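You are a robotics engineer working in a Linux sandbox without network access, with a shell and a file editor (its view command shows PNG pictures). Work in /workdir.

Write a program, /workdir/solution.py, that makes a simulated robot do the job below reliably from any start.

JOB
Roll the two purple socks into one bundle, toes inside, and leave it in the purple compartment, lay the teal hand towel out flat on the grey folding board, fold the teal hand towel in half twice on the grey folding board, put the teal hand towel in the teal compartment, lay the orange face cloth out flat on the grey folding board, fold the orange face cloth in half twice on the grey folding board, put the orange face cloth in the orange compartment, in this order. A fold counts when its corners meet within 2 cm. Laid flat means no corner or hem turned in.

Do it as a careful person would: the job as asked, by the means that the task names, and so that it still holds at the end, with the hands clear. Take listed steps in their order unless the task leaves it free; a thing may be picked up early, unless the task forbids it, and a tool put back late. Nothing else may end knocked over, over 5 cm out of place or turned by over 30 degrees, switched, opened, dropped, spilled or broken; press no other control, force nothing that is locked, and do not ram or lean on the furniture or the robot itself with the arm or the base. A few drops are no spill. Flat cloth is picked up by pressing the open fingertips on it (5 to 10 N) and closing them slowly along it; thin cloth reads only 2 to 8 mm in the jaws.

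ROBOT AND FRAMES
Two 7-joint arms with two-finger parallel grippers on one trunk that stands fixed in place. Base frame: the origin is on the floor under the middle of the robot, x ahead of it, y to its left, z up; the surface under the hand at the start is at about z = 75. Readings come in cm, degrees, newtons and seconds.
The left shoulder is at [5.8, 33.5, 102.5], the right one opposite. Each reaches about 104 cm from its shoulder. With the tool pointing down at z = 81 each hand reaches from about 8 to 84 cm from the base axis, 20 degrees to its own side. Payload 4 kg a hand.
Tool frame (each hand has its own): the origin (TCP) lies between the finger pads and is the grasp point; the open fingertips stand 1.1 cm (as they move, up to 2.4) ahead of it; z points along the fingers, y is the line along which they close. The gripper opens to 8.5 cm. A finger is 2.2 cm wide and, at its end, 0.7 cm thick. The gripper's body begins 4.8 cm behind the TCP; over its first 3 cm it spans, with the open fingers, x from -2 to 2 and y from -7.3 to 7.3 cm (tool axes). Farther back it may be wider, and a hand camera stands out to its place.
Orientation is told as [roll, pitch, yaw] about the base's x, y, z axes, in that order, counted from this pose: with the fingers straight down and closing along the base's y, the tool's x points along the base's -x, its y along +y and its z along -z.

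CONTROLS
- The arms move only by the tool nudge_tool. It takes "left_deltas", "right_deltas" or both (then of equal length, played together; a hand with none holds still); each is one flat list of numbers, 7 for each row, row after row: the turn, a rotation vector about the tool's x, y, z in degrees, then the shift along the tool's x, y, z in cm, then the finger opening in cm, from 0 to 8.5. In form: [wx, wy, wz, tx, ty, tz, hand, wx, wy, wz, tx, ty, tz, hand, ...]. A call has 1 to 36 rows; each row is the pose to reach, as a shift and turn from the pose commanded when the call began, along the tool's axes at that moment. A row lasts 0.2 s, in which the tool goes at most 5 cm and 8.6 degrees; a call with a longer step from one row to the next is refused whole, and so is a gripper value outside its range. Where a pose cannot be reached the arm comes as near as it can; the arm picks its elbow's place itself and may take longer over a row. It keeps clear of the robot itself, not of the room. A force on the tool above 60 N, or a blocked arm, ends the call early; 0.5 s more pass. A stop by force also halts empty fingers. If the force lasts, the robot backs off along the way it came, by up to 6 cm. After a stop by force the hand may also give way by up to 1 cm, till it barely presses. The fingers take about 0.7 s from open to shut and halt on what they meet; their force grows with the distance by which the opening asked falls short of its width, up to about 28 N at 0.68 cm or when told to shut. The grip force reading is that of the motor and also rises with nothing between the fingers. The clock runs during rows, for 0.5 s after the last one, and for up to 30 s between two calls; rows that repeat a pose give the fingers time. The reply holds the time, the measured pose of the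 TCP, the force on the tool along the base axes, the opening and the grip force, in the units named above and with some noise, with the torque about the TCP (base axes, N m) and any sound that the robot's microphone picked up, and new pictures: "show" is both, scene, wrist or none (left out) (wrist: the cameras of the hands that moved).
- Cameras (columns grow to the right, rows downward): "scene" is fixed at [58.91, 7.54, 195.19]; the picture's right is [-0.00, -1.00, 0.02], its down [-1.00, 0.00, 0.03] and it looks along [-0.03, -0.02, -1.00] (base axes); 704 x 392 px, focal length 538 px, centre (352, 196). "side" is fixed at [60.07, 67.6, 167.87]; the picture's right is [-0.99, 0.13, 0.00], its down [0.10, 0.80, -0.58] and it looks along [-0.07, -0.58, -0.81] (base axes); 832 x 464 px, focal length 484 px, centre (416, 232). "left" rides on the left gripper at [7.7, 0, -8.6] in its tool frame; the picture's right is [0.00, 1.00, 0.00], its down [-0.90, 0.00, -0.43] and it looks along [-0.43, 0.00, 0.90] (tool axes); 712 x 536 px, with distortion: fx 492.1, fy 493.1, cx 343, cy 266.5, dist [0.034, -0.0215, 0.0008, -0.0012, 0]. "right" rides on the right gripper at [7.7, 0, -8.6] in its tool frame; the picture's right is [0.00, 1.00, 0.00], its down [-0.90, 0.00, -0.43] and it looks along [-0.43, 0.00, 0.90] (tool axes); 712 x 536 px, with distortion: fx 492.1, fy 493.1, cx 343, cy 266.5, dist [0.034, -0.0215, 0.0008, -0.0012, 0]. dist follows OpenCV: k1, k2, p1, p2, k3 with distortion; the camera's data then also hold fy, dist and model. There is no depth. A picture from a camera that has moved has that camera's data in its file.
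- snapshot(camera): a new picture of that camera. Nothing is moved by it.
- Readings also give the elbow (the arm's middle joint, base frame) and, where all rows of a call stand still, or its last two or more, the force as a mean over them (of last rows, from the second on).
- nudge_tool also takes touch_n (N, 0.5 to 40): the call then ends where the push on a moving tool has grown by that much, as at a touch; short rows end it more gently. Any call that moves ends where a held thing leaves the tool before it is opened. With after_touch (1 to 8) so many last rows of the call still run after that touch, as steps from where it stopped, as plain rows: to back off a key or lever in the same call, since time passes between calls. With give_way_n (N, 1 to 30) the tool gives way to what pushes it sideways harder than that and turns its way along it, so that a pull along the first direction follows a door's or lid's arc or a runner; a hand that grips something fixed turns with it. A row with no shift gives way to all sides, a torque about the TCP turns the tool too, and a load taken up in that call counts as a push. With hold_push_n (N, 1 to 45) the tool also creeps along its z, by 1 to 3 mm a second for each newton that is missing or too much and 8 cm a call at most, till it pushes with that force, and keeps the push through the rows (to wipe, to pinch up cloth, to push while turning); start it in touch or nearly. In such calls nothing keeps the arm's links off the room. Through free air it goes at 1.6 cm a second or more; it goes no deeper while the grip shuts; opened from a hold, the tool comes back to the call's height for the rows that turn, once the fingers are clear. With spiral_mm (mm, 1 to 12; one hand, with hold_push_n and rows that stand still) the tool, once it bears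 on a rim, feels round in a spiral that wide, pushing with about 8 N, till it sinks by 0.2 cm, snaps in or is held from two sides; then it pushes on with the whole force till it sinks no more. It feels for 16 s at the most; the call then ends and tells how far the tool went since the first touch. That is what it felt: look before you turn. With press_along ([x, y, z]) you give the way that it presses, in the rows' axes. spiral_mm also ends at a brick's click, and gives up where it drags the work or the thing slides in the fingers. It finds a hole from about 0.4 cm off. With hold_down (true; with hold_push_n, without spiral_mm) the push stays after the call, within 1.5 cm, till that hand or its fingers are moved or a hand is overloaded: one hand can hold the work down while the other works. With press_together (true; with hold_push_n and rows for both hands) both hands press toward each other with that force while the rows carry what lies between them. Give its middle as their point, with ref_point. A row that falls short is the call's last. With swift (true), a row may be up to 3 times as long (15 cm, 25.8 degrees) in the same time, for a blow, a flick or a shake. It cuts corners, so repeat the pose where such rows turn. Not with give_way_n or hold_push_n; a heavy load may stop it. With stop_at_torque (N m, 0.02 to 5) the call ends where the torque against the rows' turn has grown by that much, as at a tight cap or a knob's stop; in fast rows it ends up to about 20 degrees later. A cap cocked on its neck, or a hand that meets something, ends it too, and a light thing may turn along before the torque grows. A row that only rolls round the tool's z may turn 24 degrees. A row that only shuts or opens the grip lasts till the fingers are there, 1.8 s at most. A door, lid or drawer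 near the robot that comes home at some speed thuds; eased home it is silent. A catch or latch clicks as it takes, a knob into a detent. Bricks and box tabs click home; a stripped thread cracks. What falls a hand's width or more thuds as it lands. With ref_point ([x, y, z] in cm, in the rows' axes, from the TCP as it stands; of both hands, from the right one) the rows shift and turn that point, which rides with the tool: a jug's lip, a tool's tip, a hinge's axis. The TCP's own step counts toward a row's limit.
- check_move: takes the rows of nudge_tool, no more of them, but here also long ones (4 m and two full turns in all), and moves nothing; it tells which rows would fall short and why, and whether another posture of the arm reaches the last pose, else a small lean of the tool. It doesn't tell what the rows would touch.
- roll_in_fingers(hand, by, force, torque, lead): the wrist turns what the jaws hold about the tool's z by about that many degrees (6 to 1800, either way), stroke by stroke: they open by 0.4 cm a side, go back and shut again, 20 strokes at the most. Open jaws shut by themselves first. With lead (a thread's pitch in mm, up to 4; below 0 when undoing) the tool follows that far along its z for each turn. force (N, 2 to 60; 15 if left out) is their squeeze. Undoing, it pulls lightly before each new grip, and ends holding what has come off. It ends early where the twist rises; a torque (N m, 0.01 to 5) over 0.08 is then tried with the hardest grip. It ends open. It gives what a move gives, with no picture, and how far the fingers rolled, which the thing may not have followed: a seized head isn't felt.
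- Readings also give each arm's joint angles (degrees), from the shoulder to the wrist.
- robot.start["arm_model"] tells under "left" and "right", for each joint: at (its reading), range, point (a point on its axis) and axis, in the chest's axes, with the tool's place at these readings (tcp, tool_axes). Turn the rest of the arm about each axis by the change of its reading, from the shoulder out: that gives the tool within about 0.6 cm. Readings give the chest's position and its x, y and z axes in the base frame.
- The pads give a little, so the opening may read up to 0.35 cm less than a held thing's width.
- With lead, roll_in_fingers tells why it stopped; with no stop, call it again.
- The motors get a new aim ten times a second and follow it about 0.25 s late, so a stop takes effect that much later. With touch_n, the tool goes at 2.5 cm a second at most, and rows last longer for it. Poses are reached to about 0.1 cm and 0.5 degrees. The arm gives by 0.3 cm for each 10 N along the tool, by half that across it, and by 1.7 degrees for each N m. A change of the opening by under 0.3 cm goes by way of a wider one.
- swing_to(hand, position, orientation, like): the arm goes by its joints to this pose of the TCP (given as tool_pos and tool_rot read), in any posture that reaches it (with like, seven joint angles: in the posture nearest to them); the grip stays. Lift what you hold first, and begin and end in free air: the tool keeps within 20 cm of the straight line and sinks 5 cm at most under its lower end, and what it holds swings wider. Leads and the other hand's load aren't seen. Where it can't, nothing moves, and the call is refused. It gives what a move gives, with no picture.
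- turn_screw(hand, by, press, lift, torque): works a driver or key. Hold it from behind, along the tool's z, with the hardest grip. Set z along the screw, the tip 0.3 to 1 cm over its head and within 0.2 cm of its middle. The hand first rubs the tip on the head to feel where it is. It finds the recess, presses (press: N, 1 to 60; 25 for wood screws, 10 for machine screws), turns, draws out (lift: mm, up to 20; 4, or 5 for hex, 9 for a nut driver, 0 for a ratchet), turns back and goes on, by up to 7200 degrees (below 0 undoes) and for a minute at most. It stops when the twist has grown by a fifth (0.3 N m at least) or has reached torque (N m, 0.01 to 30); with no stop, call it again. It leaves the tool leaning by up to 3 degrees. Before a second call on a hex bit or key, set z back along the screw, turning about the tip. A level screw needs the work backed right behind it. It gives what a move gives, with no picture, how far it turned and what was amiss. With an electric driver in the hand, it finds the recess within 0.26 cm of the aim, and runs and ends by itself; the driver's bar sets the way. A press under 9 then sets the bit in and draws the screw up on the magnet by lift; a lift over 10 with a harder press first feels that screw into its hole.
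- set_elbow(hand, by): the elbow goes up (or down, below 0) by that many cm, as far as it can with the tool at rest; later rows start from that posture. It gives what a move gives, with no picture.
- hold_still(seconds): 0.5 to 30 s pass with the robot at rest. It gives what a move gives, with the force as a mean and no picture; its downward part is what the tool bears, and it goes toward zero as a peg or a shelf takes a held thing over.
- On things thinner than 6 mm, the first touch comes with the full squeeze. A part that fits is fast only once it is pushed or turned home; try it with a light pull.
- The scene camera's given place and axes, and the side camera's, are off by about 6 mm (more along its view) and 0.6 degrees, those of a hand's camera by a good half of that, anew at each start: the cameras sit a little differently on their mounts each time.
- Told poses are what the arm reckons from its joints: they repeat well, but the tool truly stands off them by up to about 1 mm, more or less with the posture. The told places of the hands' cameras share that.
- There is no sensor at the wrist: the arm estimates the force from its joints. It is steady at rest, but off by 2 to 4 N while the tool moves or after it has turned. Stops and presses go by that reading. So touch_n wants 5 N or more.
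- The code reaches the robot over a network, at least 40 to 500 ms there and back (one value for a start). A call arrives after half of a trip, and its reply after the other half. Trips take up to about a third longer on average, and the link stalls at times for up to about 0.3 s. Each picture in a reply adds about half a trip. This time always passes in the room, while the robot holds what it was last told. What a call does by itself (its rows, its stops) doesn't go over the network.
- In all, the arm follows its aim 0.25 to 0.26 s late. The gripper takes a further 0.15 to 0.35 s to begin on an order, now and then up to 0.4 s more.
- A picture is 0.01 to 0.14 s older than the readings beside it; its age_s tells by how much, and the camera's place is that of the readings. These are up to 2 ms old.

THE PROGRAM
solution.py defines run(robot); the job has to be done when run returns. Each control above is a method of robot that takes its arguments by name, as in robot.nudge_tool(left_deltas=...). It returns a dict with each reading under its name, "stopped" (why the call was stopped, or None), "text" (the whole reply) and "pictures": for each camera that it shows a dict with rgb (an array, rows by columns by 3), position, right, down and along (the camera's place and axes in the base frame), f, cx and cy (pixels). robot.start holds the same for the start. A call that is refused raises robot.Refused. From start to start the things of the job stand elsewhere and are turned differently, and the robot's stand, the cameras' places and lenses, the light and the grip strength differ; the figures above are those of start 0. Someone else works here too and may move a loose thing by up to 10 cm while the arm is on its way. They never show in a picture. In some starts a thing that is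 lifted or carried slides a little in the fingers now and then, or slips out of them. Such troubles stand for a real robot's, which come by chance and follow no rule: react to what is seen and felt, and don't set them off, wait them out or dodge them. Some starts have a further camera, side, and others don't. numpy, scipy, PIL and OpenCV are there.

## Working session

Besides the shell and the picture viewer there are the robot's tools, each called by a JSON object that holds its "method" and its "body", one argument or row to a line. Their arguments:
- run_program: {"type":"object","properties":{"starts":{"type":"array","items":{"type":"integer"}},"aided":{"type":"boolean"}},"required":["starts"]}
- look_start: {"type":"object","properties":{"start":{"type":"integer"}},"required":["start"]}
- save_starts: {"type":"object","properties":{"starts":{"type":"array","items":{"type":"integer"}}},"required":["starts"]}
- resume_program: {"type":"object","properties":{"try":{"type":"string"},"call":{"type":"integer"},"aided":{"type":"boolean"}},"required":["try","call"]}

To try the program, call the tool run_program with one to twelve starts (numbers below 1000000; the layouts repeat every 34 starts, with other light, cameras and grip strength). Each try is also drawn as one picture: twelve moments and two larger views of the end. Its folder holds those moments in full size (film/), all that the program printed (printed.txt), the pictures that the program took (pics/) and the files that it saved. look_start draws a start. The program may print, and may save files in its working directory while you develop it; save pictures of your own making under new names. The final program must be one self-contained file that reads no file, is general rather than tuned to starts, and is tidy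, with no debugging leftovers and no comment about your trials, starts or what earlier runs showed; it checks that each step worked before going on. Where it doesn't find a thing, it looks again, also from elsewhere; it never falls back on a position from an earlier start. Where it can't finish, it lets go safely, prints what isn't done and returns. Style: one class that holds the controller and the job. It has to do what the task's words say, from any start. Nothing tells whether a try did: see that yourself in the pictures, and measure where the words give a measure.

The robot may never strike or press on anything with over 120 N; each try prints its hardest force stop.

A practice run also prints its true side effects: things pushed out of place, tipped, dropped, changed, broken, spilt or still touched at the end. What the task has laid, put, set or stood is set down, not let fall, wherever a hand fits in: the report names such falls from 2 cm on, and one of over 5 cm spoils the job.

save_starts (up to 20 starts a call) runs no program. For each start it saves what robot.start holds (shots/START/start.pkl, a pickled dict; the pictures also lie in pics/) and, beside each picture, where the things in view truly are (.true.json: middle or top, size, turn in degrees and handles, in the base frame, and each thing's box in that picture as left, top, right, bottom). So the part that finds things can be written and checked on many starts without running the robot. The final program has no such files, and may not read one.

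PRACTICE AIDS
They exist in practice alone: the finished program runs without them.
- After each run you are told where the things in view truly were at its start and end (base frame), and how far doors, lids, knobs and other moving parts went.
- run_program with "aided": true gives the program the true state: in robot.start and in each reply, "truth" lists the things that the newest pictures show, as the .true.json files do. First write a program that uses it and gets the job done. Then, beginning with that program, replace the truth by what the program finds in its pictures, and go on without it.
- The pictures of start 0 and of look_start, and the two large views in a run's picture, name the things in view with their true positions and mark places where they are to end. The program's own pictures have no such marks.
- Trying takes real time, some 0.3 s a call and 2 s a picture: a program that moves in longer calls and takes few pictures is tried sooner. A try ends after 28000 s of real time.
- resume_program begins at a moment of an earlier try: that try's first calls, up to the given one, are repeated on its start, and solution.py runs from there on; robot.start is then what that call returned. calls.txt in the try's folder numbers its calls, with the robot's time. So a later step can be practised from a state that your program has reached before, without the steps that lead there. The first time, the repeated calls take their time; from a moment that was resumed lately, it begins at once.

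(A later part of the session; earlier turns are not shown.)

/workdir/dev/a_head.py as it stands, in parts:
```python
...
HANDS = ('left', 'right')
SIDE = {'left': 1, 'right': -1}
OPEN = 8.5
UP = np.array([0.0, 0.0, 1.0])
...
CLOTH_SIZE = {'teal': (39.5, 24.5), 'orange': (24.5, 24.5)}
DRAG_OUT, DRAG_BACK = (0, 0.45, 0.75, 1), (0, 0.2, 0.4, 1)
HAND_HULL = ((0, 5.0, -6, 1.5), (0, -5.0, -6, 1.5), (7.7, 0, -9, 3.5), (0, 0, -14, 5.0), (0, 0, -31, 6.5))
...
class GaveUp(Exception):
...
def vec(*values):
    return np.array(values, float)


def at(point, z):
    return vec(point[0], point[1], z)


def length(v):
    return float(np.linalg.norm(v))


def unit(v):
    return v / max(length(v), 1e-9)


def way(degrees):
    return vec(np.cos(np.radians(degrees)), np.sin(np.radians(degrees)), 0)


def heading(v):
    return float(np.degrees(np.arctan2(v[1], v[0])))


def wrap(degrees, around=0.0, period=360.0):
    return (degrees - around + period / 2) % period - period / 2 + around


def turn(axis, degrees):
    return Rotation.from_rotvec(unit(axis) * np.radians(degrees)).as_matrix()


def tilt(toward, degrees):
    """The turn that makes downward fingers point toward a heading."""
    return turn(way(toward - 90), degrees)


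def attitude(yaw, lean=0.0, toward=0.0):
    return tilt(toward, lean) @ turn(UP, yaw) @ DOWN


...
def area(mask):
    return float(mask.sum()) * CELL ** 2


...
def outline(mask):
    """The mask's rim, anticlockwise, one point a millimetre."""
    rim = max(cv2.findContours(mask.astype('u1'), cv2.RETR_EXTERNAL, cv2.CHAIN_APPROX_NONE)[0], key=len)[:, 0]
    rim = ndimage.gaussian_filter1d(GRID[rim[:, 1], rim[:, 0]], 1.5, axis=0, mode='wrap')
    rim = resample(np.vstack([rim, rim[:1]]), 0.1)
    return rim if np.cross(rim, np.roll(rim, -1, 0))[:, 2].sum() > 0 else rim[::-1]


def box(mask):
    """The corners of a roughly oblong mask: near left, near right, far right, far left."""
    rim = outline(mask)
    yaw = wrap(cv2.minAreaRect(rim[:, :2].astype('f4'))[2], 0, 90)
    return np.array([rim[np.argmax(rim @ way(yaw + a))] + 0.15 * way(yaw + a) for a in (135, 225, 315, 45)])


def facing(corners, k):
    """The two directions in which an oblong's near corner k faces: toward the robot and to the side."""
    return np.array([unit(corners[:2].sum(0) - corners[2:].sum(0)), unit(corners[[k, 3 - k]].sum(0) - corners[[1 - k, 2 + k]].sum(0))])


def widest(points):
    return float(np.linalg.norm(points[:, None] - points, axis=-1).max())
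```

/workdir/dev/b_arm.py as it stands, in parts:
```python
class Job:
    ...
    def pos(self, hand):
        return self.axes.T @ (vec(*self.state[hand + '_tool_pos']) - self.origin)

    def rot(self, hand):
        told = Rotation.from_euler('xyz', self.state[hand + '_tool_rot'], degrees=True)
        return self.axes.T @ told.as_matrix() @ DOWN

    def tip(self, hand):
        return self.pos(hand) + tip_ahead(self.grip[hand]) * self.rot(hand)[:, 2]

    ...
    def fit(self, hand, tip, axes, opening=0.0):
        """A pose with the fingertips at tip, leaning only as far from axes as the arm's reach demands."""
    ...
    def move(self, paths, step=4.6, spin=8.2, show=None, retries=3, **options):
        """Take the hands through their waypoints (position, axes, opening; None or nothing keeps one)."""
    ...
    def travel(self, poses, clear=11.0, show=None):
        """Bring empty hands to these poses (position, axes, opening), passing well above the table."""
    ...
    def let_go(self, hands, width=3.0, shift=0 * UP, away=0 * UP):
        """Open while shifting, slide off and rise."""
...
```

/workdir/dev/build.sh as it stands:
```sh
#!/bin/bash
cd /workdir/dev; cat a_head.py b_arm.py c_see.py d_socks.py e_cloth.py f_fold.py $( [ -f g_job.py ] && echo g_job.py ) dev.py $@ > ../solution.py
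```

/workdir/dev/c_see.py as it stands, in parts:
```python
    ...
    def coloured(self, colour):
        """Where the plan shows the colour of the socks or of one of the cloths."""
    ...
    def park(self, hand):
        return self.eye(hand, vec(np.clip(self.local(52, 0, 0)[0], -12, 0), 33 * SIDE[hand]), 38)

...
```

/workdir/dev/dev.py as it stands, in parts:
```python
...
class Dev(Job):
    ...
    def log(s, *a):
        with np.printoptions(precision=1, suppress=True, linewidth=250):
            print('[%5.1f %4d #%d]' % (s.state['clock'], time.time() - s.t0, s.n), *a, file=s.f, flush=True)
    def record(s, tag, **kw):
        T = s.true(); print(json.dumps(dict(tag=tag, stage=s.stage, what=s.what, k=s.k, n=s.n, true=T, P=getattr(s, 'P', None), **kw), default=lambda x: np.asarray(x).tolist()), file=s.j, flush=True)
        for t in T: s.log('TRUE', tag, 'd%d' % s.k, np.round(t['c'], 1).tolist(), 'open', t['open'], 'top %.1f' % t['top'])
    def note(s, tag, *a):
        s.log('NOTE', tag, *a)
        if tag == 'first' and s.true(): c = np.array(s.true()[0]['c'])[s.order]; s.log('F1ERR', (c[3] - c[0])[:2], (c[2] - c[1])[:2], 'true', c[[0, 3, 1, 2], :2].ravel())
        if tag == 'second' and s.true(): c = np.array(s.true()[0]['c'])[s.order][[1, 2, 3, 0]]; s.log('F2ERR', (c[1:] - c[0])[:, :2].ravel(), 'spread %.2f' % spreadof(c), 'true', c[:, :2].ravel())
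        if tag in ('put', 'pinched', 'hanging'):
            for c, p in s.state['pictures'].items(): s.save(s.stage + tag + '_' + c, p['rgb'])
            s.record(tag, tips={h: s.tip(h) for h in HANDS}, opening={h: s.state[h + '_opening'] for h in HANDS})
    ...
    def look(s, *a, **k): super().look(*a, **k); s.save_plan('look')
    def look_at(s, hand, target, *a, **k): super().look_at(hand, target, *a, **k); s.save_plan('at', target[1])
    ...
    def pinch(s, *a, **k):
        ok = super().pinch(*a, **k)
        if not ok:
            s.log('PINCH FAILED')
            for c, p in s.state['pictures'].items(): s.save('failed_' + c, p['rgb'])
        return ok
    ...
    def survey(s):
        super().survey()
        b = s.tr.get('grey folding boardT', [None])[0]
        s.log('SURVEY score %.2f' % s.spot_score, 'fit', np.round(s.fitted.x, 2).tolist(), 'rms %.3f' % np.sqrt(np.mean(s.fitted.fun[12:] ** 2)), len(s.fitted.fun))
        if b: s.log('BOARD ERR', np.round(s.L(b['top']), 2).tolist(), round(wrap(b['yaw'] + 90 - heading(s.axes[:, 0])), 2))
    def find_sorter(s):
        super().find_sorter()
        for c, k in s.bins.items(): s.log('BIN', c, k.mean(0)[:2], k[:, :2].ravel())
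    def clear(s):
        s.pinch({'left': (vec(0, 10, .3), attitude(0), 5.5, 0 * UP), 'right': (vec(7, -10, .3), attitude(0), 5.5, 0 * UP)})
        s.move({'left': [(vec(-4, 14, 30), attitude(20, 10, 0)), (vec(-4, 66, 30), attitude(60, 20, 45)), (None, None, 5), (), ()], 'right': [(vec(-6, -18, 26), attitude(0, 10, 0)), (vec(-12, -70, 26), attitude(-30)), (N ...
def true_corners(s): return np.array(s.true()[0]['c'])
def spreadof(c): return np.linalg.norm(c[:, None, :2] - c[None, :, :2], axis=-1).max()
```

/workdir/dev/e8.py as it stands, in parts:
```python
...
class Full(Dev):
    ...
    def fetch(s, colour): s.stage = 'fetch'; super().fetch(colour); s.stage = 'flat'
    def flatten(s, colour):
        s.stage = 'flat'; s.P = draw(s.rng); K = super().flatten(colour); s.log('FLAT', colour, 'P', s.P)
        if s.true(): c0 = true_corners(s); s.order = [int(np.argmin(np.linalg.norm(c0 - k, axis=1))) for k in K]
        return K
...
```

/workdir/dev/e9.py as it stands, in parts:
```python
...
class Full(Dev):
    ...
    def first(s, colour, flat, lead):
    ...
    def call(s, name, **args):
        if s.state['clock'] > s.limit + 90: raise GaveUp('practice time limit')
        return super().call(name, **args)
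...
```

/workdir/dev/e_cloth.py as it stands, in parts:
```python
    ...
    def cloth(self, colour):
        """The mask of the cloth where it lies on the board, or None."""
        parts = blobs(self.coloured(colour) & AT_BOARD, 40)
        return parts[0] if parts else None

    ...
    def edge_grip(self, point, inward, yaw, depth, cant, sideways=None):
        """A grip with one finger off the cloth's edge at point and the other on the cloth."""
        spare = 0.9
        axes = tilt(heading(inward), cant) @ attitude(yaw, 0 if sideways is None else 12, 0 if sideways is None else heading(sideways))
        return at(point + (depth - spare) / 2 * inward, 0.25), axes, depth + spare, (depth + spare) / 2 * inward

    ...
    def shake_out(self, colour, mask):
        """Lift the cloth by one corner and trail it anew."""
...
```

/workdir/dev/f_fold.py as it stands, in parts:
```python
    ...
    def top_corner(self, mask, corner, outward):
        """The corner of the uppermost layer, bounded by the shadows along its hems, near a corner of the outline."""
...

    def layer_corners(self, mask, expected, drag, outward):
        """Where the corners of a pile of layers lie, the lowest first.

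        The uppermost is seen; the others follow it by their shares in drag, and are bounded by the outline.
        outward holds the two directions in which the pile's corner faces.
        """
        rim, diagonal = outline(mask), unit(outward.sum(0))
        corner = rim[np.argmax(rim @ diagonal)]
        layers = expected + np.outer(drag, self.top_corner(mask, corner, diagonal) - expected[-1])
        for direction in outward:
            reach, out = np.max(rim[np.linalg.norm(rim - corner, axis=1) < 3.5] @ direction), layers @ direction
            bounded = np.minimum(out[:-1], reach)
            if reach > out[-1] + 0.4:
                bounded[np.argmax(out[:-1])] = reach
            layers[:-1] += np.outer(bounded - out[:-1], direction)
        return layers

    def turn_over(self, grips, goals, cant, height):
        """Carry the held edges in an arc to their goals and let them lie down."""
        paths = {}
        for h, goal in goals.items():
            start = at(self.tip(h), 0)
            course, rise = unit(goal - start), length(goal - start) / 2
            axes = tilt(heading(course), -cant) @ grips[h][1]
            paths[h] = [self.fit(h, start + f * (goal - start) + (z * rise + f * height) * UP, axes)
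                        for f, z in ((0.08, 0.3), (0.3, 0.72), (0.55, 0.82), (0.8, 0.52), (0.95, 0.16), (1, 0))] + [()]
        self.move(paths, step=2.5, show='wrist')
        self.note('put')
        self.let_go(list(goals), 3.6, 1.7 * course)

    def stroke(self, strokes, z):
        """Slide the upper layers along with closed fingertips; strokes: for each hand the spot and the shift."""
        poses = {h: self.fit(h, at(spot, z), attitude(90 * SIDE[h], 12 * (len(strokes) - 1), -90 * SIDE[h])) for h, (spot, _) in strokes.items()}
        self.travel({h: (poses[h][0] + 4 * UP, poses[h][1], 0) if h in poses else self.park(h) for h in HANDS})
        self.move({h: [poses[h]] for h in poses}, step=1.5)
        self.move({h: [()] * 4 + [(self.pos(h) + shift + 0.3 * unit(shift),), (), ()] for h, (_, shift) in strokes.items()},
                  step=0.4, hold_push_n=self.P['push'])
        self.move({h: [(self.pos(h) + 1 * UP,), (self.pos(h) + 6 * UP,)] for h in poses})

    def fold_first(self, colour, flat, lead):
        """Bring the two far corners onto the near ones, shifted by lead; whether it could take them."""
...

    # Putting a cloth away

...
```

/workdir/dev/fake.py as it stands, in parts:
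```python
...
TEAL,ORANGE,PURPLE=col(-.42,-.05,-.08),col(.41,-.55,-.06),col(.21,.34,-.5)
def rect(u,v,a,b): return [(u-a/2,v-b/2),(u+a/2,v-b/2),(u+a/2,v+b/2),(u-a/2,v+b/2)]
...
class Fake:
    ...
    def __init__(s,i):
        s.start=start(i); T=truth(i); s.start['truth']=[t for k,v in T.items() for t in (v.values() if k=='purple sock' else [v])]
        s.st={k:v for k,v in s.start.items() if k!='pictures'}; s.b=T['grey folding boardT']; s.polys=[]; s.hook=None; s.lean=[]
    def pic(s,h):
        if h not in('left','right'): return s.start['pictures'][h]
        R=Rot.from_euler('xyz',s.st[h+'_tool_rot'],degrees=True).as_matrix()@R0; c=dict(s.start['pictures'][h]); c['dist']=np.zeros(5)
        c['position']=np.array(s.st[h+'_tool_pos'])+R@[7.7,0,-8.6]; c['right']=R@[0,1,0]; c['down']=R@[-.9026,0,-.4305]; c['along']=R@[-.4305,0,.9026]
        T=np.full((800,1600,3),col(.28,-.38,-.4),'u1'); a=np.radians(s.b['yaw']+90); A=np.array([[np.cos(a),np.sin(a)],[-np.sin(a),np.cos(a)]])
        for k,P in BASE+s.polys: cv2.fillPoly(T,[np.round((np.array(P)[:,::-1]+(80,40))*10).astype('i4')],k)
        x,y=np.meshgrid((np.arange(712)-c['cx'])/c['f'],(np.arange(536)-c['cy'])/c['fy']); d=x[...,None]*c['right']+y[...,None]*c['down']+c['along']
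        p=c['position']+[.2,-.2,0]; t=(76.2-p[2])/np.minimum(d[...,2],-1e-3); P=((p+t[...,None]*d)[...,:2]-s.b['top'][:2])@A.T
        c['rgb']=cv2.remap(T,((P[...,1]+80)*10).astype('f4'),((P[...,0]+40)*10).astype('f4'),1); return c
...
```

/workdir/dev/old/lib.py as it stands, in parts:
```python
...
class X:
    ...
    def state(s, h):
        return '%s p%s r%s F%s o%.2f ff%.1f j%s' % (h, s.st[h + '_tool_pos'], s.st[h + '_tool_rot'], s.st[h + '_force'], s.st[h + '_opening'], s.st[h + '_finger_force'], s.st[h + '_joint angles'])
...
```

View /workdir/pics/m.jpg

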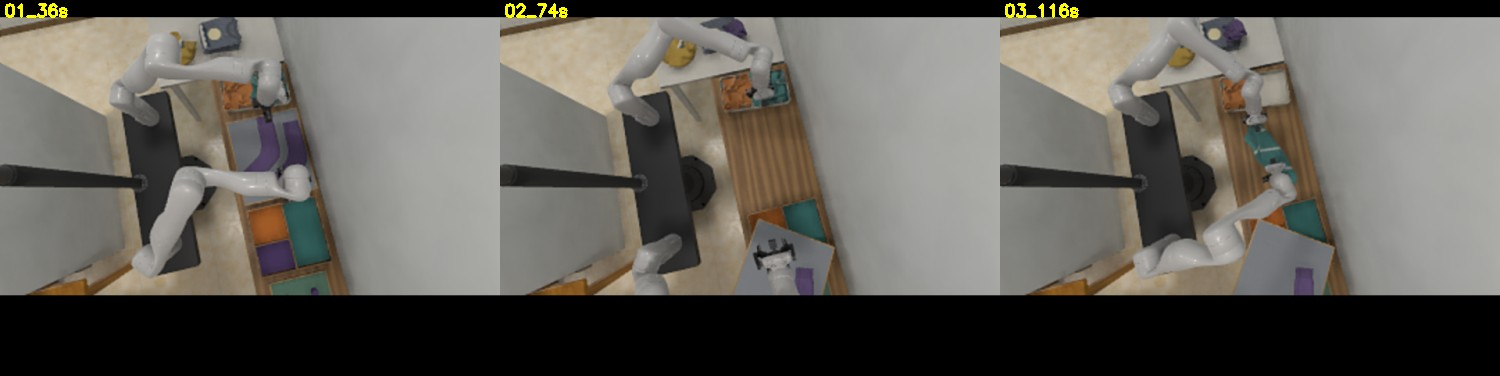

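```bash
cd /workdir/dev; cp f_fold.py f_fold_old.txt; python - <<'EOF'
s=open('f_fold.py').read()
a=s.index('    def layer_corners'); b=s.index('    # Putting a cloth away')
new='''    def layer_corners(self, mask, expected, drag, outward):
        """Where the corners of a pile of layers lie, the lowest first.

        The uppermost is seen; the others follow it by their shares in drag, and are bounded by the outline.
        outward holds the two directions in which the pile's corner faces.
        """
        rim, diagonal = outline(mask), unit(outward.sum(0))
        corner = rim[np.argmax(rim @ diagonal)]
        layers = expected + np.outer(drag, self.top_corner(mask, corner, diagonal) - expected[-1])
        for direction in outward:
            reach, out = np.max(rim[np.linalg.norm(rim - corner, axis=1) < 3.0] @ direction) - 0.1, layers @ direction
            bounded = np.minimum(out[:-1], reach)
            if reach > out.max() + 0.6:
                bounded[np.argmax(out[:-1])] = reach - 0.2
            layers[:-1] += np.outer(bounded - out[:-1], direction)
        return layers

    def turn_over(self, grips, goals, cant, height):
        """Carry the held edges in an arc to their goals and brush them down; whether they stayed in the fingers."""
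        carry, release = {}, {}
        for h, goal in goals.items():
            start = at(self.tip(h), 0)
            course, rise = unit(goal - start), length(goal - start) / 2
            level = tilt(heading(course), -cant) @ grips[h][1]
            carry[h] = [self.fit(h, start + f * (goal - start) + (z * rise + f * height) * UP, tilt(heading(course), -cant * f) @ level)
                        for f, z in ((0.08, 0.3), (0.3, 0.72), (0.55, 0.82), (0.8, 0.52), (0.95, 0.16), (1, 0))] + [()]
            point, axes = self.fit(h, at(goal + 4.2 * course, height - 0.2), level, 5.0)
            release[h] = [(None, None, 5.0), (), (), (point, axes), (point + 0.5 * course + 2 * UP,), (point + 6 * UP,)]
        self.move(carry, step=2.5)
        held = all(map(self.holds, goals))
        self.note('put')
        self.move(release, step=2.2)
        return held

    def stroke(self, strokes, z):
        """Slide the upper layers along with closed fingertips; strokes: for each hand the corner, its facing and its shift."""
        poses = {}
        for h, (corner, outward, shift) in strokes.items():
            spot = corner - (3.2 + 4 * (outward @ shift < -0.7) * (np.abs(outward @ shift) > 0.7 * length(shift))) @ outward
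            poses[h] = self.fit(h, at(spot, z), attitude(90 * SIDE[h], 12 * (len(strokes) - 1), -90 * SIDE[h]))
        self.travel({h: (poses[h][0] + 4 * UP, poses[h][1], 0) if h in poses else self.park(h) for h in HANDS})
        self.move({h: [poses[h]] for h in poses}, step=1.5)
        self.move({h: [()] * 4 + [(self.pos(h) + shift + 0.5 * unit(shift),), (), ()] for h, (_, _, shift) in strokes.items()},
                  step=0.4, hold_push_n=self.P['push'])
        self.move({h: [(self.pos(h) + 1 * UP,), (self.pos(h) + 6 * UP,)] for h in poses})

    def fold_first(self, colour, flat, lead):
        """Bring the two far corners onto the near ones, shifted by lead; whether both were held all the way."""
        grips, goals = {}, {}
        for h, (far, near, far_other, near_other) in zip(HANDS, (flat[[3, 0, 2, 1]], flat[[2, 1, 3, 0]])):
            inward, along = unit(near - far), unit(far_other - far)
            grips[h] = self.edge_grip(far + 1.6 * along, inward, wrap(heading(inward) - 180) + 90 * SIDE[h], 2.7, 4, along)
            goals[h] = near + lead + 1.6 * unit(near_other - near) - 3.1 * inward
        if not self.pinch(grips, (colour, self.coloured(colour))):
            self.let_go(HANDS)
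            return False
        self.note('pinched')
        return self.turn_over(grips, goals, 4, 1.7)

    def true_up_first(self, colour, flat, lead):
        """Stroke the halved cloth till its corners meet; gives the pair of corners at each end, or None."""
        pairs = [np.array([corner, corner]) for corner in flat[:2]]
        for strokes_left in range(4, -1, -1):
            self.look(1.0, (flat[0] + vec(2, -1.5, 0), flat[1] + vec(2, 1.5, 0)), 36)
            mask = self.cloth(colour)
            if mask is None or not self.has_size(mask, colour, (1, 0.5)):
                return None
            strokes = {}
            for k, h in enumerate(HANDS):
                lower, upper = pairs[k] = self.layer_corners(mask, pairs[k], (0, 1), facing(flat, k))
                if length(lower + lead - upper) > (0.7 if strokes_left > 2 else 1.0):
                    strokes[h] = upper, facing(flat, k), lower + lead - upper
            gap = max(map(widest, pairs))
            self.note('first', np.array(pairs)[..., :2].ravel(), gap)
            if gap > 6:
                return None
            if not strokes or not strokes_left:
                return pairs if gap < 1.9 else None
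            self.stroke(strokes, 0.9)

    def has_size(self, mask, colour, shares):
        """Whether a mask is an oblong whose sides are about these shares of the cloth's."""
        corners, sides = box(mask), np.multiply(CLOTH_SIZE[colour], shares)
        found = np.linalg.norm(corners - np.roll(corners, -1, 0), axis=1).reshape(2, 2).mean(0)
        return np.abs(found - sides).max() < 3.5 and area(mask) > 0.85 * np.prod(found)

    def fold_second(self, colour, flat, pairs, stay):
        """Bring one end of the halved cloth onto the other (stay: 0 where the left end stays, 1 for the right)."""
        way_of, hand, other = self.P['second'], HANDS[1 - stay], HANDS[stay]
        ends = [pair.mean(0) - way_of['aside'] * facing(flat, k)[0] for k, pair in enumerate(pairs)]
        inward = unit(ends[stay] - ends[1 - stay])
        start, goal = (ends[k] + ((pairs[k][0] - ends[k]) @ inward) * inward for k in (1 - stay, stay))
        grips = {hand: self.edge_grip(start, inward, wrap(heading(inward) + 90, 150 * SIDE[hand], 180), 3.6, 8)}
        shown = self.coloured(colour)
        self.travel({other: self.park(other)})
        if not self.pinch(grips, (colour, shown)):
            self.let_go([hand])
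            return False
        self.note('pinched')
        self.turn_over(grips, {hand: goal - 2.6 * inward}, 8, 2.6)
        return True

    def true_up_second(self, colour, flat, pairs, stay):
        """Stroke the quartered cloth till its four corners meet; gives the widest gap between them."""
        hand, outward = HANDS[stay], facing(flat, stay)
        lower, upper = pairs[stay]
        skew = (facing(flat, 1 - stay) @ (pairs[1 - stay][1] - pairs[1 - stay][0]) + (0, 1.85)) @ outward
        layers, drag = np.array([lower, upper, lower + skew, lower]), (0, 0, 1, 1)
        shifts = [vec(a, b) @ outward for a in np.arange(-4, 4.1, 0.2) for b in np.arange(-4, 4.1, 0.2)]

        def drag_of(shift):
            return DRAG_OUT if shift @ outward[1] > -0.3 else DRAG_BACK

        for strokes_left in range(2, -1, -1):
            self.look_at(hand, lower - (2, 3) @ outward, 1.6, 36)
            mask = self.cloth(colour)
            if mask is None or not self.has_size(mask, colour, (0.5, 0.5)):
                return np.inf
            layers = self.layer_corners(mask, layers, drag, outward)
            shift = min(shifts, key=lambda s: widest(layers + np.outer(drag_of(s), s)) + 0.1 * length(s))
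            gap, drag = widest(layers), drag_of(shift)
            self.note('second', layers[:, :2].ravel(), gap, shift)
            if gap < 1.3 or gap > 6 or widest(layers + np.outer(drag, shift)) > gap - 0.3 or not strokes_left:
                return gap
            self.stroke({hand: (layers[-1], outward, shift)}, 1.9)

    def fold(self, colour, flat, stay):
        """Fold the flat cloth in half twice; gives the widest gap between its corners."""
        lead = 0.9 * facing(flat, stay)[1]
        if not self.fold_first(colour, flat, lead):
            return np.inf
        for _ in range(3):
            pairs = self.true_up_first(colour, flat, lead)
            if pairs is None:
                break
            if self.fold_second(colour, flat, pairs, stay):
                return self.true_up_second(colour, flat, pairs, stay)
        return np.inf

'''
open('f_fold.py','w').write(s[:a]+new+s[b:])
h=open('a_head.py').read().replace('DRAG_OUT, DRAG_BACK = (0, 0.45, 0.75, 1), (0, 0.2, 0.4, 1)','DRAG_OUT, DRAG_BACK = (0, 0.15, 0.4, 1), (0, 0.05, 0.45, 1)')
open('a_head.py','w').write(h)
EOF
cat > e10.py <<'EOF'
def draw(rng):
    c = lambda *a: a[rng.integers(len(a))]
    return dict(second=dict(aside=c(3.0, 4.5)), push=c(2, 3))
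def draw_stow(rng):
    c = lambda *a: a[rng.integers(len(a))]
    kind = c('A', 'A', 'end', 'end', 'diag')
    if kind == 'A': return dict(kind=kind, depth=c(3.2, 4.4), tilt=c(0, -25), height=c(1.0, 2.0), open=c(4.5, 8.5), finish='none', aside=0)
    return dict(kind=kind, depth=c(4.4, 5.4) + (kind == 'diag'), tilt=c(0, 20), height=c(1.6, 2.6), open=4.5, finish=c('none', 'sweep'), aside=c(1.5, 3.2))
class Full(Dev):
    def tc(s): return true_corners(s)[s.order] * [1, 1, 0]
    def stroke(s, strokes, z): s.record('stroke', strokes=strokes); s.log('STROKE', {h: np.round(x[2][:2], 1).tolist() for h, x in strokes.items()}); super().stroke(strokes, z)
    def note(s, tag, *a):
        if tag in ('first', 'second'): s.record(tag, est=a[0], gap=a[1])
        super().note(tag, *a)
    def fold_first(s, *a): s.stage = 'f1'; return super().fold_first(*a)
    def fold_second(s, *a): s.stage = 'f2'; return super().fold_second(*a)
    def carry(s, colour, W, packet):
        hand, out = 'right', facing(packet, 1); diagonal = -unit(out.sum(0)); rim = outline(s.cloth(colour)); corner = rim[np.argmin(rim @ diagonal)]
        corner = (corner + s.top_corner(s.cloth(colour), corner, -diagonal)) / 2
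        if W['kind'] == 'A':
            inward = diagonal; spot, yaw = corner + W['depth'] * inward, wrap(heading(inward), -150, 180)
            grip = (at(spot, 0.2), attitude(yaw), OPEN, 0.7 * inward); spot = spot + 0.7 * inward
        else:
            inward = -out[1] if W['kind'] == 'end' else diagonal
            edge = corner - W['aside'] * out[0] if W['kind'] == 'end' else corner
            edge = edge - inward * max(0, np.max((edge - rim[np.linalg.norm(rim - edge, axis=1) < 2.5]) @ inward, initial=0) - 0.2)
            yaw = wrap(heading(inward) + 90, -150, 180)
            grip = s.edge_grip(edge, inward, yaw, W['depth'], 7); spot = edge + W['depth'] * inward
        tail = packet[3] - spot
        s.record('before', W=W, spot=spot, packet=packet)
        if not s.pinch({hand: grip}):
            s.let_go([hand], 6); return False
        s.note('pinched'); hang = length(tail); swerve = wrap(heading(tail) - heading(inward))
        lifting = [at(spot + f * tail, z * hang) for f, z in ((0.02, 0.25), (0.2, 0.6), (0.5, 0.9))] + [at(spot + 0.6 * tail, hang + 3)]
        s.move({hand: [s.fit(hand, p, attitude(yaw)) for p in lifting] + [()]}, step=2.3, show='both' if s.rng.random() < .3 else None); s.note('hanging')
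        twist = wrap(180 - heading(out[0])); goal = vec(-11, -13, 0) + turn(UP, twist) @ (spot - packet[1]); tail = turn(UP, twist) @ tail; e = unit(tail)
        axes = attitude(yaw + twist + (0.7 * swerve if W['kind'] != 'end' else 0)); last = tilt(heading(inward) + twist, W['tilt']) @ axes
        path = [(at(goal + tail, hang + 3), axes), (at(goal + tail, hang + 0.5), axes), (at(goal + 0.5 * tail, 0.75 * hang), axes), (at(goal + 0.22 * tail, 0.42 * hang + 1), last),
                (at(goal + 0.06 * tail, W['height'] + 1.3), last), (at(goal, W['height']), last)]
        s.move({hand: [s.fit(hand, *p) for p in path] + [()]}, step=2, show='wrist'); s.note('put'); s.record('goal', goal=goal, twist=twist)
        p, z = s.pos(hand), s.rot(hand)[:, 2]; back = -turn(UP, twist) @ inward
        rest = [(p - 3 * z,), (p - 3 * z + 4 * UP,)]
        if W['finish'] == 'sweep':
            q = s.fit(hand, at(goal + 4.0 * back, 2.7), axes, W['open']); rest = [q, (q[0] + 0.5 * back + 2 * UP,), (q[0] + 6 * UP,)]
        s.move({hand: [(p, None, W['open']), (), (), ()] + rest}, step=2.2)
        return True
    def see(s, colour):
        s.look_at('right', vec(-9, -10, 0), 1.6, 36); c = s.tc(); s.log('PACKET', (c[[2, 3, 0]] - c[1])[:, :2].ravel(), 'spread %.2f' % spreadof(c))
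        m = s.cloth(colour)
        return None if m is None or not s.has_size(m, colour, (.5, .5)) else box(m)
    def cycle(s, colour, rng):
        s.stage = 'flat'; s.P = draw(rng); K = s.flat = s.flatten(colour); s.log('FLAT', colour, 'P', s.P)
        s.order = [int(np.argmin(np.linalg.norm(true_corners(s) - k, axis=1))) for k in K]
        if len(set(s.order)) < 4: s.shake_out(colour, s.cloth(colour)); return
        if s.fold(colour, K, 1) > 6 or spreadof(s.tc()) > 4: return
        packet = box(s.cloth(colour)); s.stage = 'stow'; bad = 0
        while s.state['clock'] < s.limit:
            s.carry(colour, draw_stow(rng), packet)
            packet = s.see(colour); s.record('after')
            if packet is None or spreadof(s.tc()) > 5.5: return
            c = s.tc()[[1, 2, 3, 0]]
            shift = min((vec(a, b, 0) for a in np.arange(-4, 4.1, .25) for b in np.arange(-4, 0.6, .25)), key=lambda d: widest(c + np.outer(DRAG_OUT, d)) + .1 * length(d))
            if widest(c) > 2 and widest(c + np.outer(DRAG_OUT, shift)) < widest(c) - .7:
                s.stroke({'right': (c[3], facing(packet, 1), shift)}, 1.9); packet = s.see(colour); s.record('stroked')
                if packet is None: return
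            bad = bad + 1 if spreadof(s.tc()) > 3.2 else 0
            if bad > 1 and s.state['clock'] < s.limit - 250: return
    def call(s, name, **args):
        if s.state['clock'] > s.limit + 45: raise GaveUp('practice time limit')
        return super().call(name, **args)
def run(robot):
    s = Full(robot); s.limit = 800; rng = s.rng = np.random.default_rng(int(abs(robot.start['pictures']['scene']['position'][1]) * 100))
    try:
        s.survey(); s.find_sorter(); s.clear(); colour = s.what = 'teal' if rng.random() < .5 else 'orange'
        s.P = draw(rng); s.stage = 'fetch'; s.fetch(colour)
        while s.state['clock'] < s.limit: s.cycle(colour, rng)
        s.log('END')
    except Exception: s.log(traceback.format_exc())
EOF
./build.sh e10.py; cat > t_fake3.py <<'EOF'
import sys,os; sys.path.insert(0,'/workdir/dev'); sys.path.insert(0,'/workdir')
os.makedirs('/tmp/t',exist_ok=True); os.chdir('/tmp/t')
from fake import *; import solution as S
r=Fake(int(sys.argv[1])); r.polys=[]
s=S.Full(r); s.limit=300; rng=s.rng=np.random.default_rng(int(sys.argv[2])); s.survey(); s.find_sorter()
col=sys.argv[3]; s.what=col; L=S.CLOTH_SIZE[col][0]; C={'teal':TEAL,'orange':ORANGE}[col]
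K=np.array([(-14,L/2,0),(-14,-L/2,0),(10.5,-L/2,0),(10.5,L/2,0)]); cur=[K]
s.true=lambda:[dict(c=cur[0].tolist(),open=1,top=1)]
r.polys=[(C,rect(-1.75,0,24.5,L))]
def after(name,c,p):
    f=getattr(s,name)
    def g(*a,**k):
        x=f(*a,**k); cur[0]=c; r.polys=[(C,p)]; return x
    setattr(s,name,g)
after('fold_first',K[[0,1,1,0]]+[[0,0,0],[0,0,0],[1,0,0],[1,0,0]],rect(-8,0,12.5,L))
after('fold_second',K[[1,1,1,1]]+[[0,2.5,0],[0,0,0],[1,0,0],[0,0,0]],rect(-8,-L/4,12.5,L/2))
s.cycle(col,rng); print(s.state['clock'])
EOF
python t_fake3.py 0 1 teal; grep -v -E "TRUE" /tmp/t/log.txt | tail -60 | cut -c1-150; cat fake.py | head -50
```

```text
330.20000000000005
[227.6   11 #90]  . nudge swift 5 l [-12.   36.3  26.9] F [0 0 0] o8.50 j 0,30,-20,80,0,70,60 5 r [-10.8 -14.1   8.3] F [0 0 0] o0.40 j 0,30,-20,80,0,
[229.0   11 #91]  . nudge  3 r [-10.8 -14.1   4.3] F [0 0 0] o0.40 j 0,30,-20,80,0,70,59
[232.6   11 #92]  . nudge hold_push_n 14 r [-10.5 -17.    4.3] F [0 0 0] o0.40 j 0,30,-20,80,0,70,59
[234.0   11 #93]  . nudge  3 r [-10.5 -17.   10.3] F [0 0 0] o0.40 j 0,30,-20,80,0,70,59
[235.8   11 #94]  . nudge swift,show 5 l [-12.   36.3  26.9] F [0 0 0] o8.50 j 0,30,-20,80,0,70,60 5 r [ -9.  -13.3  24.9] F [0 0 0] o8.50 j 0,30,-20,
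[235.8   11 #94] PACKET [1.  0.  0.  0.  0.  2.5] spread 2.69
[238.0   12 #95]  . nudge swift 7 r [-11.9 -17.3   8.3] F [0 0 0] o8.50 j 0,30,-20,80,0,70,14
[239.6   12 #96]  . nudge  4 r [-11.9 -17.3   1.6] F [0 0 0] o8.50 j 0,30,-20,80,0,70,14
[243.0   12 #97]  . nudge hold_push_n,show 13 r [-11.4 -16.8   1.6] F [0 0 0] o0.40 j 0,30,-20,80,0,70,14
[243.0   12 #97] NOTE pinched
[246.8   12 #98]  . nudge  15 r [-5.7 -6.8 24.5] F [0 0 0] o0.40 j 0,30,-20,80,0,70,14
[246.8   12 #98] NOTE hanging
[252.8   12 #99]  . nudge show 26 r [ -8.2 -10.2   3.4] F [0 0 0] o0.40 j 0,30,-20,80,0,70,25
[252.8   12 #99] NOTE put
[255.2   12 #100]  . nudge  8 r [ -8.2 -10.2  10.4] F [0 0 0] o4.50 j 0,30,-20,80,0,70,25
[257.4   12 #101]  . nudge swift,show 7 l [-12.   36.3  26.9] F [0 0 0] o8.50 j 0,30,-20,80,0,70,60 7 r [ -9.  -13.3  24.9] F [0 0 0] o8.50 j 0,30,-20
[257.4   12 #101] PACKET [1.  0.  0.  0.  0.  2.5] spread 2.69
[257.4   12 #101] STROKE {'right': [0.2, -2.5]}
[259.2   12 #102]  . nudge swift 5 l [-12.   36.3  26.9] F [0 0 0] o8.50 j 0,30,-20,80,0,70,60 5 r [-10.8 -14.1   8.3] F [0 0 0] o0.40 j 0,30,-20,80,0
[260.6   12 #103]  . nudge  3 r [-10.8 -14.1   4.3] F [0 0 0] o0.40 j 0,30,-20,80,0,70,59
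[264.2   12 #104]  . nudge hold_push_n 14 r [-10.5 -17.    4.3] F [0 0 0] o0.40 j 0,30,-20,80,0,70,59
[265.6   12 #105]  . nudge  3 r [-10.5 -17.   10.3] F [0 0 0] o0.40 j 0,30,-20,80,0,70,59
[267.4   12 #106]  . nudge swift,show 5 l [-12.   36.3  26.9] F [0 0 0] o8.50 j 0,30,-20,80,0,70,60 5 r [ -9.  -13.3  24.9] F [0 0 0] o8.50 j 0,30,-20
[267.4   12 #106] PACKET [1.  0.  0.  0.  0.  2.5] spread 2.69
[270.0   13 #107]  . nudge swift 9 r [-10.9 -17.5   9.4] F [0 0 0] o6.30 j 0,30,-20,80,0,70,-30
[271.6   13 #108]  . nudge  4 r [-10.9 -17.5   2.7] F [0 0 0] o6.30 j 0,30,-20,80,0,70,-30
[275.0   13 #109]  . nudge hold_push_n,show 13 r [-10.9 -14.4   2.7] F [0 0 0] o0.40 j 0,30,-20,80,0,70,-30
[275.0   13 #109] NOTE pinched
[278.4   13 #110]  . nudge show 13 r [-5.5 -5.8 22. ] F [0 0 0] o0.40 j 0,30,-20,80,0,70,-30
[278.4   13 #110] NOTE hanging
[283.8   13 #111]  . nudge show 23 r [-7.7 -7.5  5. ] F [0 0 0] o0.40 j 0,30,-20,80,0,70,-30
[283.8   13 #111] NOTE put
[286.2   13 #112]  . nudge  8 r [-7.7 -7.5 12. ] F [0 0 0] o4.50 j 0,30,-20,80,0,70,-30
[288.8   13 #113]  . nudge swift,show 9 l [-12.   36.3  26.9] F [0 0 0] o8.50 j 0,30,-20,80,0,70,60 9 r [ -9.  -13.3  24.9] F [0 0 0] o8.50 j 0,30,-20
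[288.8   13 #113] PACKET [1.  0.  0.  0.  0.  2.5] spread 2.69
[288.8   13 #113] STROKE {'right': [0.2, -2.5]}
[290.6   13 #114]  . nudge swift 5 l [-12.   36.3  26.9] F [0 0 0] o8.50 j 0,30,-20,80,0,70,60 5 r [-10.8 -14.1   8.3] F [0 0 0] o0.40 j 0,30,-20,80,0
[292.0   13 #115]  . nudge  3 r [-10.8 -14.1   4.3] F [0 0 0] o0.40 j 0,30,-20,80,0,70,59
[295.6   13 #116]  . nudge hold_push_n 14 r [-10.5 -17.    4.3] F [0 0 0] o0.40 j 0,30,-20,80,0,70,59
[297.0   13 #117]  . nudge  3 r [-10.5 -17.   10.3] F [0 0 0] o0.40 j 0,30,-20,80,0,70,59
[298.8   13 #118]  . nudge swift,show 5 l [-12.   36.3  26.9] F [0 0 0] o8.50 j 0,30,-20,80,0,70,60 5 r [ -9.  -13.3  24.9] F [0 0 0] o8.50 j 0,30,-20
[298.8   13 #118] PACKET [1.  0.  0.  0.  0.  2.5] spread 2.69
[301.4   14 #119]  . nudge swift 9 r [-10.9 -18.    9.5] F [0 0 0] o5.30 j 0,30,-20,80,0,70,-30
[303.0   14 #120]  . nudge  4 r [-10.9 -18.    2.8] F [0 0 0] o5.30 j 0,30,-20,80,0,70,-30
[306.4   14 #121]  . nudge hold_push_n,show 13 r [-10.9 -15.4   2.8] F [0 0 0] o0.40 j 0,30,-20,80,0,70,-30
[306.4   14 #121] NOTE pinched
[309.8   14 #122]  . nudge show 13 r [-5.5 -6.2 22.8] F [0 0 0] o0.40 j 0,30,-20,80,0,70,-30
[309.8   14 #122] NOTE hanging
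[315.2   14 #123]  . nudge show 23 r [-7.7 -8.5  5. ] F [0 0 0] o0.40 j 0,30,-20,80,0,70,-30
[315.2   14 #123] NOTE put
[317.6   14 #124]  . nudge  8 r [-7.7 -8.5 12. ] F [0 0 0] o4.50 j 0,30,-20,80,0,70,-30
[320.2   14 #125]  . nudge swift,show 9 l [-12.   36.3  26.9] F [0 0 0] o8.50 j 0,30,-20,80,0,70,60 9 r [ -9.  -13.3  24.9] F [0 0 0] o8.50 j 0,30,-20
[320.2   14 #125] PACKET [1.  0.  0.  0.  0.  2.5] spread 2.69
[320.2   14 #125] STROKE {'right': [0.2, -2.5]}
[322.0   14 #126]  . nudge swift 5 l [-12.   36.3  26.9] F [0 0 0] o8.50 j 0,30,-20,80,0,70,60 5 r [-10.8 -14.1   8.3] F [0 0 0] o0.40 j 0,30,-20,80,0
[323.4   14 #127]  . nudge  3 r [-10.8 -14.1   4.3] F [0 0 0] o0.40 j 0,30,-20,80,0,70,59
[327.0   14 #128]  . nudge hold_push_n 14 r [-10.5 -17.    4.3] F [0 0 0] o0.40 j 0,30,-20,80,0,70,59
[328.4   14 #129]  . nudge  3 r [-10.5 -17.   10.3] F [0 0 0] o0.40 j 0,30,-20,80,0,70,59
[330.2   14 #130]  . nudge swift,show 5 l [-12.   36.3  26.9] F [0 0 0] o8.50 j 0,30,-20,80,0,70,60 5 r [ -9.  -13.3  24.9] F [0 0 0] o8.50 j 0,30,-20
[330.2   14 #130] PACKET [1.  0.  0.  0.  0.  2.5] spread 2.69
"""kinematic stand-in for the robot, to catch coding errors before a real try"""
import sys,os; sys.path.insert(0,'/workdir/dev')
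from truth import *
import cv2
from scipy.spatial.transform import Rotation as Rot
R0=np.diag([-1.,1,-1])
class Refused(Exception): pass
G=np.array([128,135,143.])
def col(a,b,l=0): return tuple(float(x) for x in np.clip((G+4)*np.exp([a+l,l,b+l])-4,0,255))
TEAL,ORANGE,PURPLE=col(-.42,-.05,-.08),col(.41,-.55,-.06),col(.21,.34,-.5)
def rect(u,v,a,b): return [(u-a/2,v-b/2),(u+a/2,v-b/2),(u+a/2,v+b/2),(u-a/2,v+b/2)]
BASE=[(col(.21,-.37),rect(0,0,38,44)),(col(0,0),rect(0,0,36,42)),(col(-.57,-.06,-.2),rect(7.6,-40.3,16.6,30.8)),(col(.52,-.78),rect(-9.6,-33.1,16.6,16.3)),(col(.3,.45,-.6),rect(-9.6,-48.8,16.6,13.9))]
SOCK=np.array([(-17,-11.4),(-12,-13),(5,-1.6),(5,21),(-3.3,21),(-3.3,2.8),(-16.6,-6.2)])
class Fake:
    Refused=Refused
    def __init__(s,i):
        s.start=start(i); T=truth(i); s.start['truth']=[t for k,v in T.items() for t in (v.values() if k=='purple sock' else [v])]
        s.st={k:v for k,v in s.start.items() if k!='pictures'}; s.b=T['grey folding boardT']; s.polys=[]; s.hook=None; s.lean=[]
    def pic(s,h):
        if h not in('left','right'): return s.start['pictures'][h]
        R=Rot.from_euler('xyz',s.st[h+'_tool_rot'],degrees=True).as_matrix()@R0; c=dict(s.start['pictures'][h]); c['dist']=np.zeros(5)
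        c['position']=np.array(s.st[h+'_tool_pos'])+R@[7.7,0,-8.6]; c['right']=R@[0,1,0]; c['down']=R@[-.9026,0,-.4305]; c['along']=R@[-.4305,0,.9026]
        T=np.full((800,1600,3),col(.28,-.38,-.4),'u1'); a=np.radians(s.b['yaw']+90); A=np.array([[np.cos(a),np.sin(a)],[-np.sin(a),np.cos(a)]])
        for k,P in BASE+s.polys: cv2.fillPoly(T,[np.round((np.array(P)[:,::-1]+(80,40))*10).astype('i4')],k)
        x,y=np.meshgrid((np.arange(712)-c['cx'])/c['f'],(np.arange(536)-c['cy'])/c['fy']); d=x[...,None]*c['right']+y[...,None]*c['down']+c['along']
        p=c['position']+[.2,-.2,0]; t=(76.2-p[2])/np.minimum(d[...,2],-1e-3); P=((p+t[...,None]*d)[...,:2]-s.b['top'][:2])@A.T
        c['rgb']=cv2.remap(T,((P[...,1]+80)*10).astype('f4'),((P[...,0]+40)*10).astype('f4'),1); return c
    def joints(s,h):
        R=Rot.from_euler('xyz',s.st[h+'_tool_rot'],degrees=True).as_matrix()@R0; g=1 if h=='left' else -1
        y=(np.degrees(np.arctan2(R[1,1],R[0,1]))-90)*g; s.st[h+'_joint angles']=[0,30,-20,80,0,70,150-((y+30)%360-30)]
    def swing_to(s,hand,position,orientation,like):
        s.st[hand+'_tool_pos']=position; s.st[hand+'_tool_rot']=orientation; s.joints(hand); return dict(s.st,text='',pictures={})
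    def nudge_tool(s,show=None,**a):
        hs=[h for h in('left','right') if h+'_deltas' in a]; stop=None
        assert len({len(a[h+'_deltas']) for h in hs})==1
        for h in hs:
            D=np.array(a[h+'_deltas']).reshape(-1,7); assert len(D)<=36 and np.isfinite(D).all()
            m=3 if a.get('swift') else 1; E=np.vstack([np.zeros(7),D]); Q=Rot.from_rotvec(E[:,:3],degrees=True)
            assert np.linalg.norm(np.diff(E[:,3:6],axis=0),axis=1).max()<=5*m and np.degrees((Q[:-1].inv()*Q[1:]).magnitude()).max()<=8.6*m
            if 'touch_n' in a: D=D[:max(1,len(D)*4//10)]; Q=Q[:len(D)+1]; stop='stopped in row %d'%len(D)
            R=Rot.from_euler('xyz',s.st[h+'_tool_rot'],degrees=True).as_matrix()@R0
            s.st[h+'_tool_pos']=(np.array(s.st[h+'_tool_pos'])+R@D[-1,3:6]).tolist(); s.st[h+'_tool_rot']=Rot.from_matrix(R@Q[-1].as_matrix()@R0).as_euler('xyz',degrees=True).tolist(); s.st[h+'_opening']=max(D[-1,6],.4); s.joints(h)
        s.st['clock']+=len(D)*.2+.8
        return dict(s.st,text='',stopped=stop,pictures={h:s.pic(h) for h in (hs if show else [])})
    def snapshot(s,camera): return dict(s.st,text='',pictures={camera:s.pic(camera)})
```

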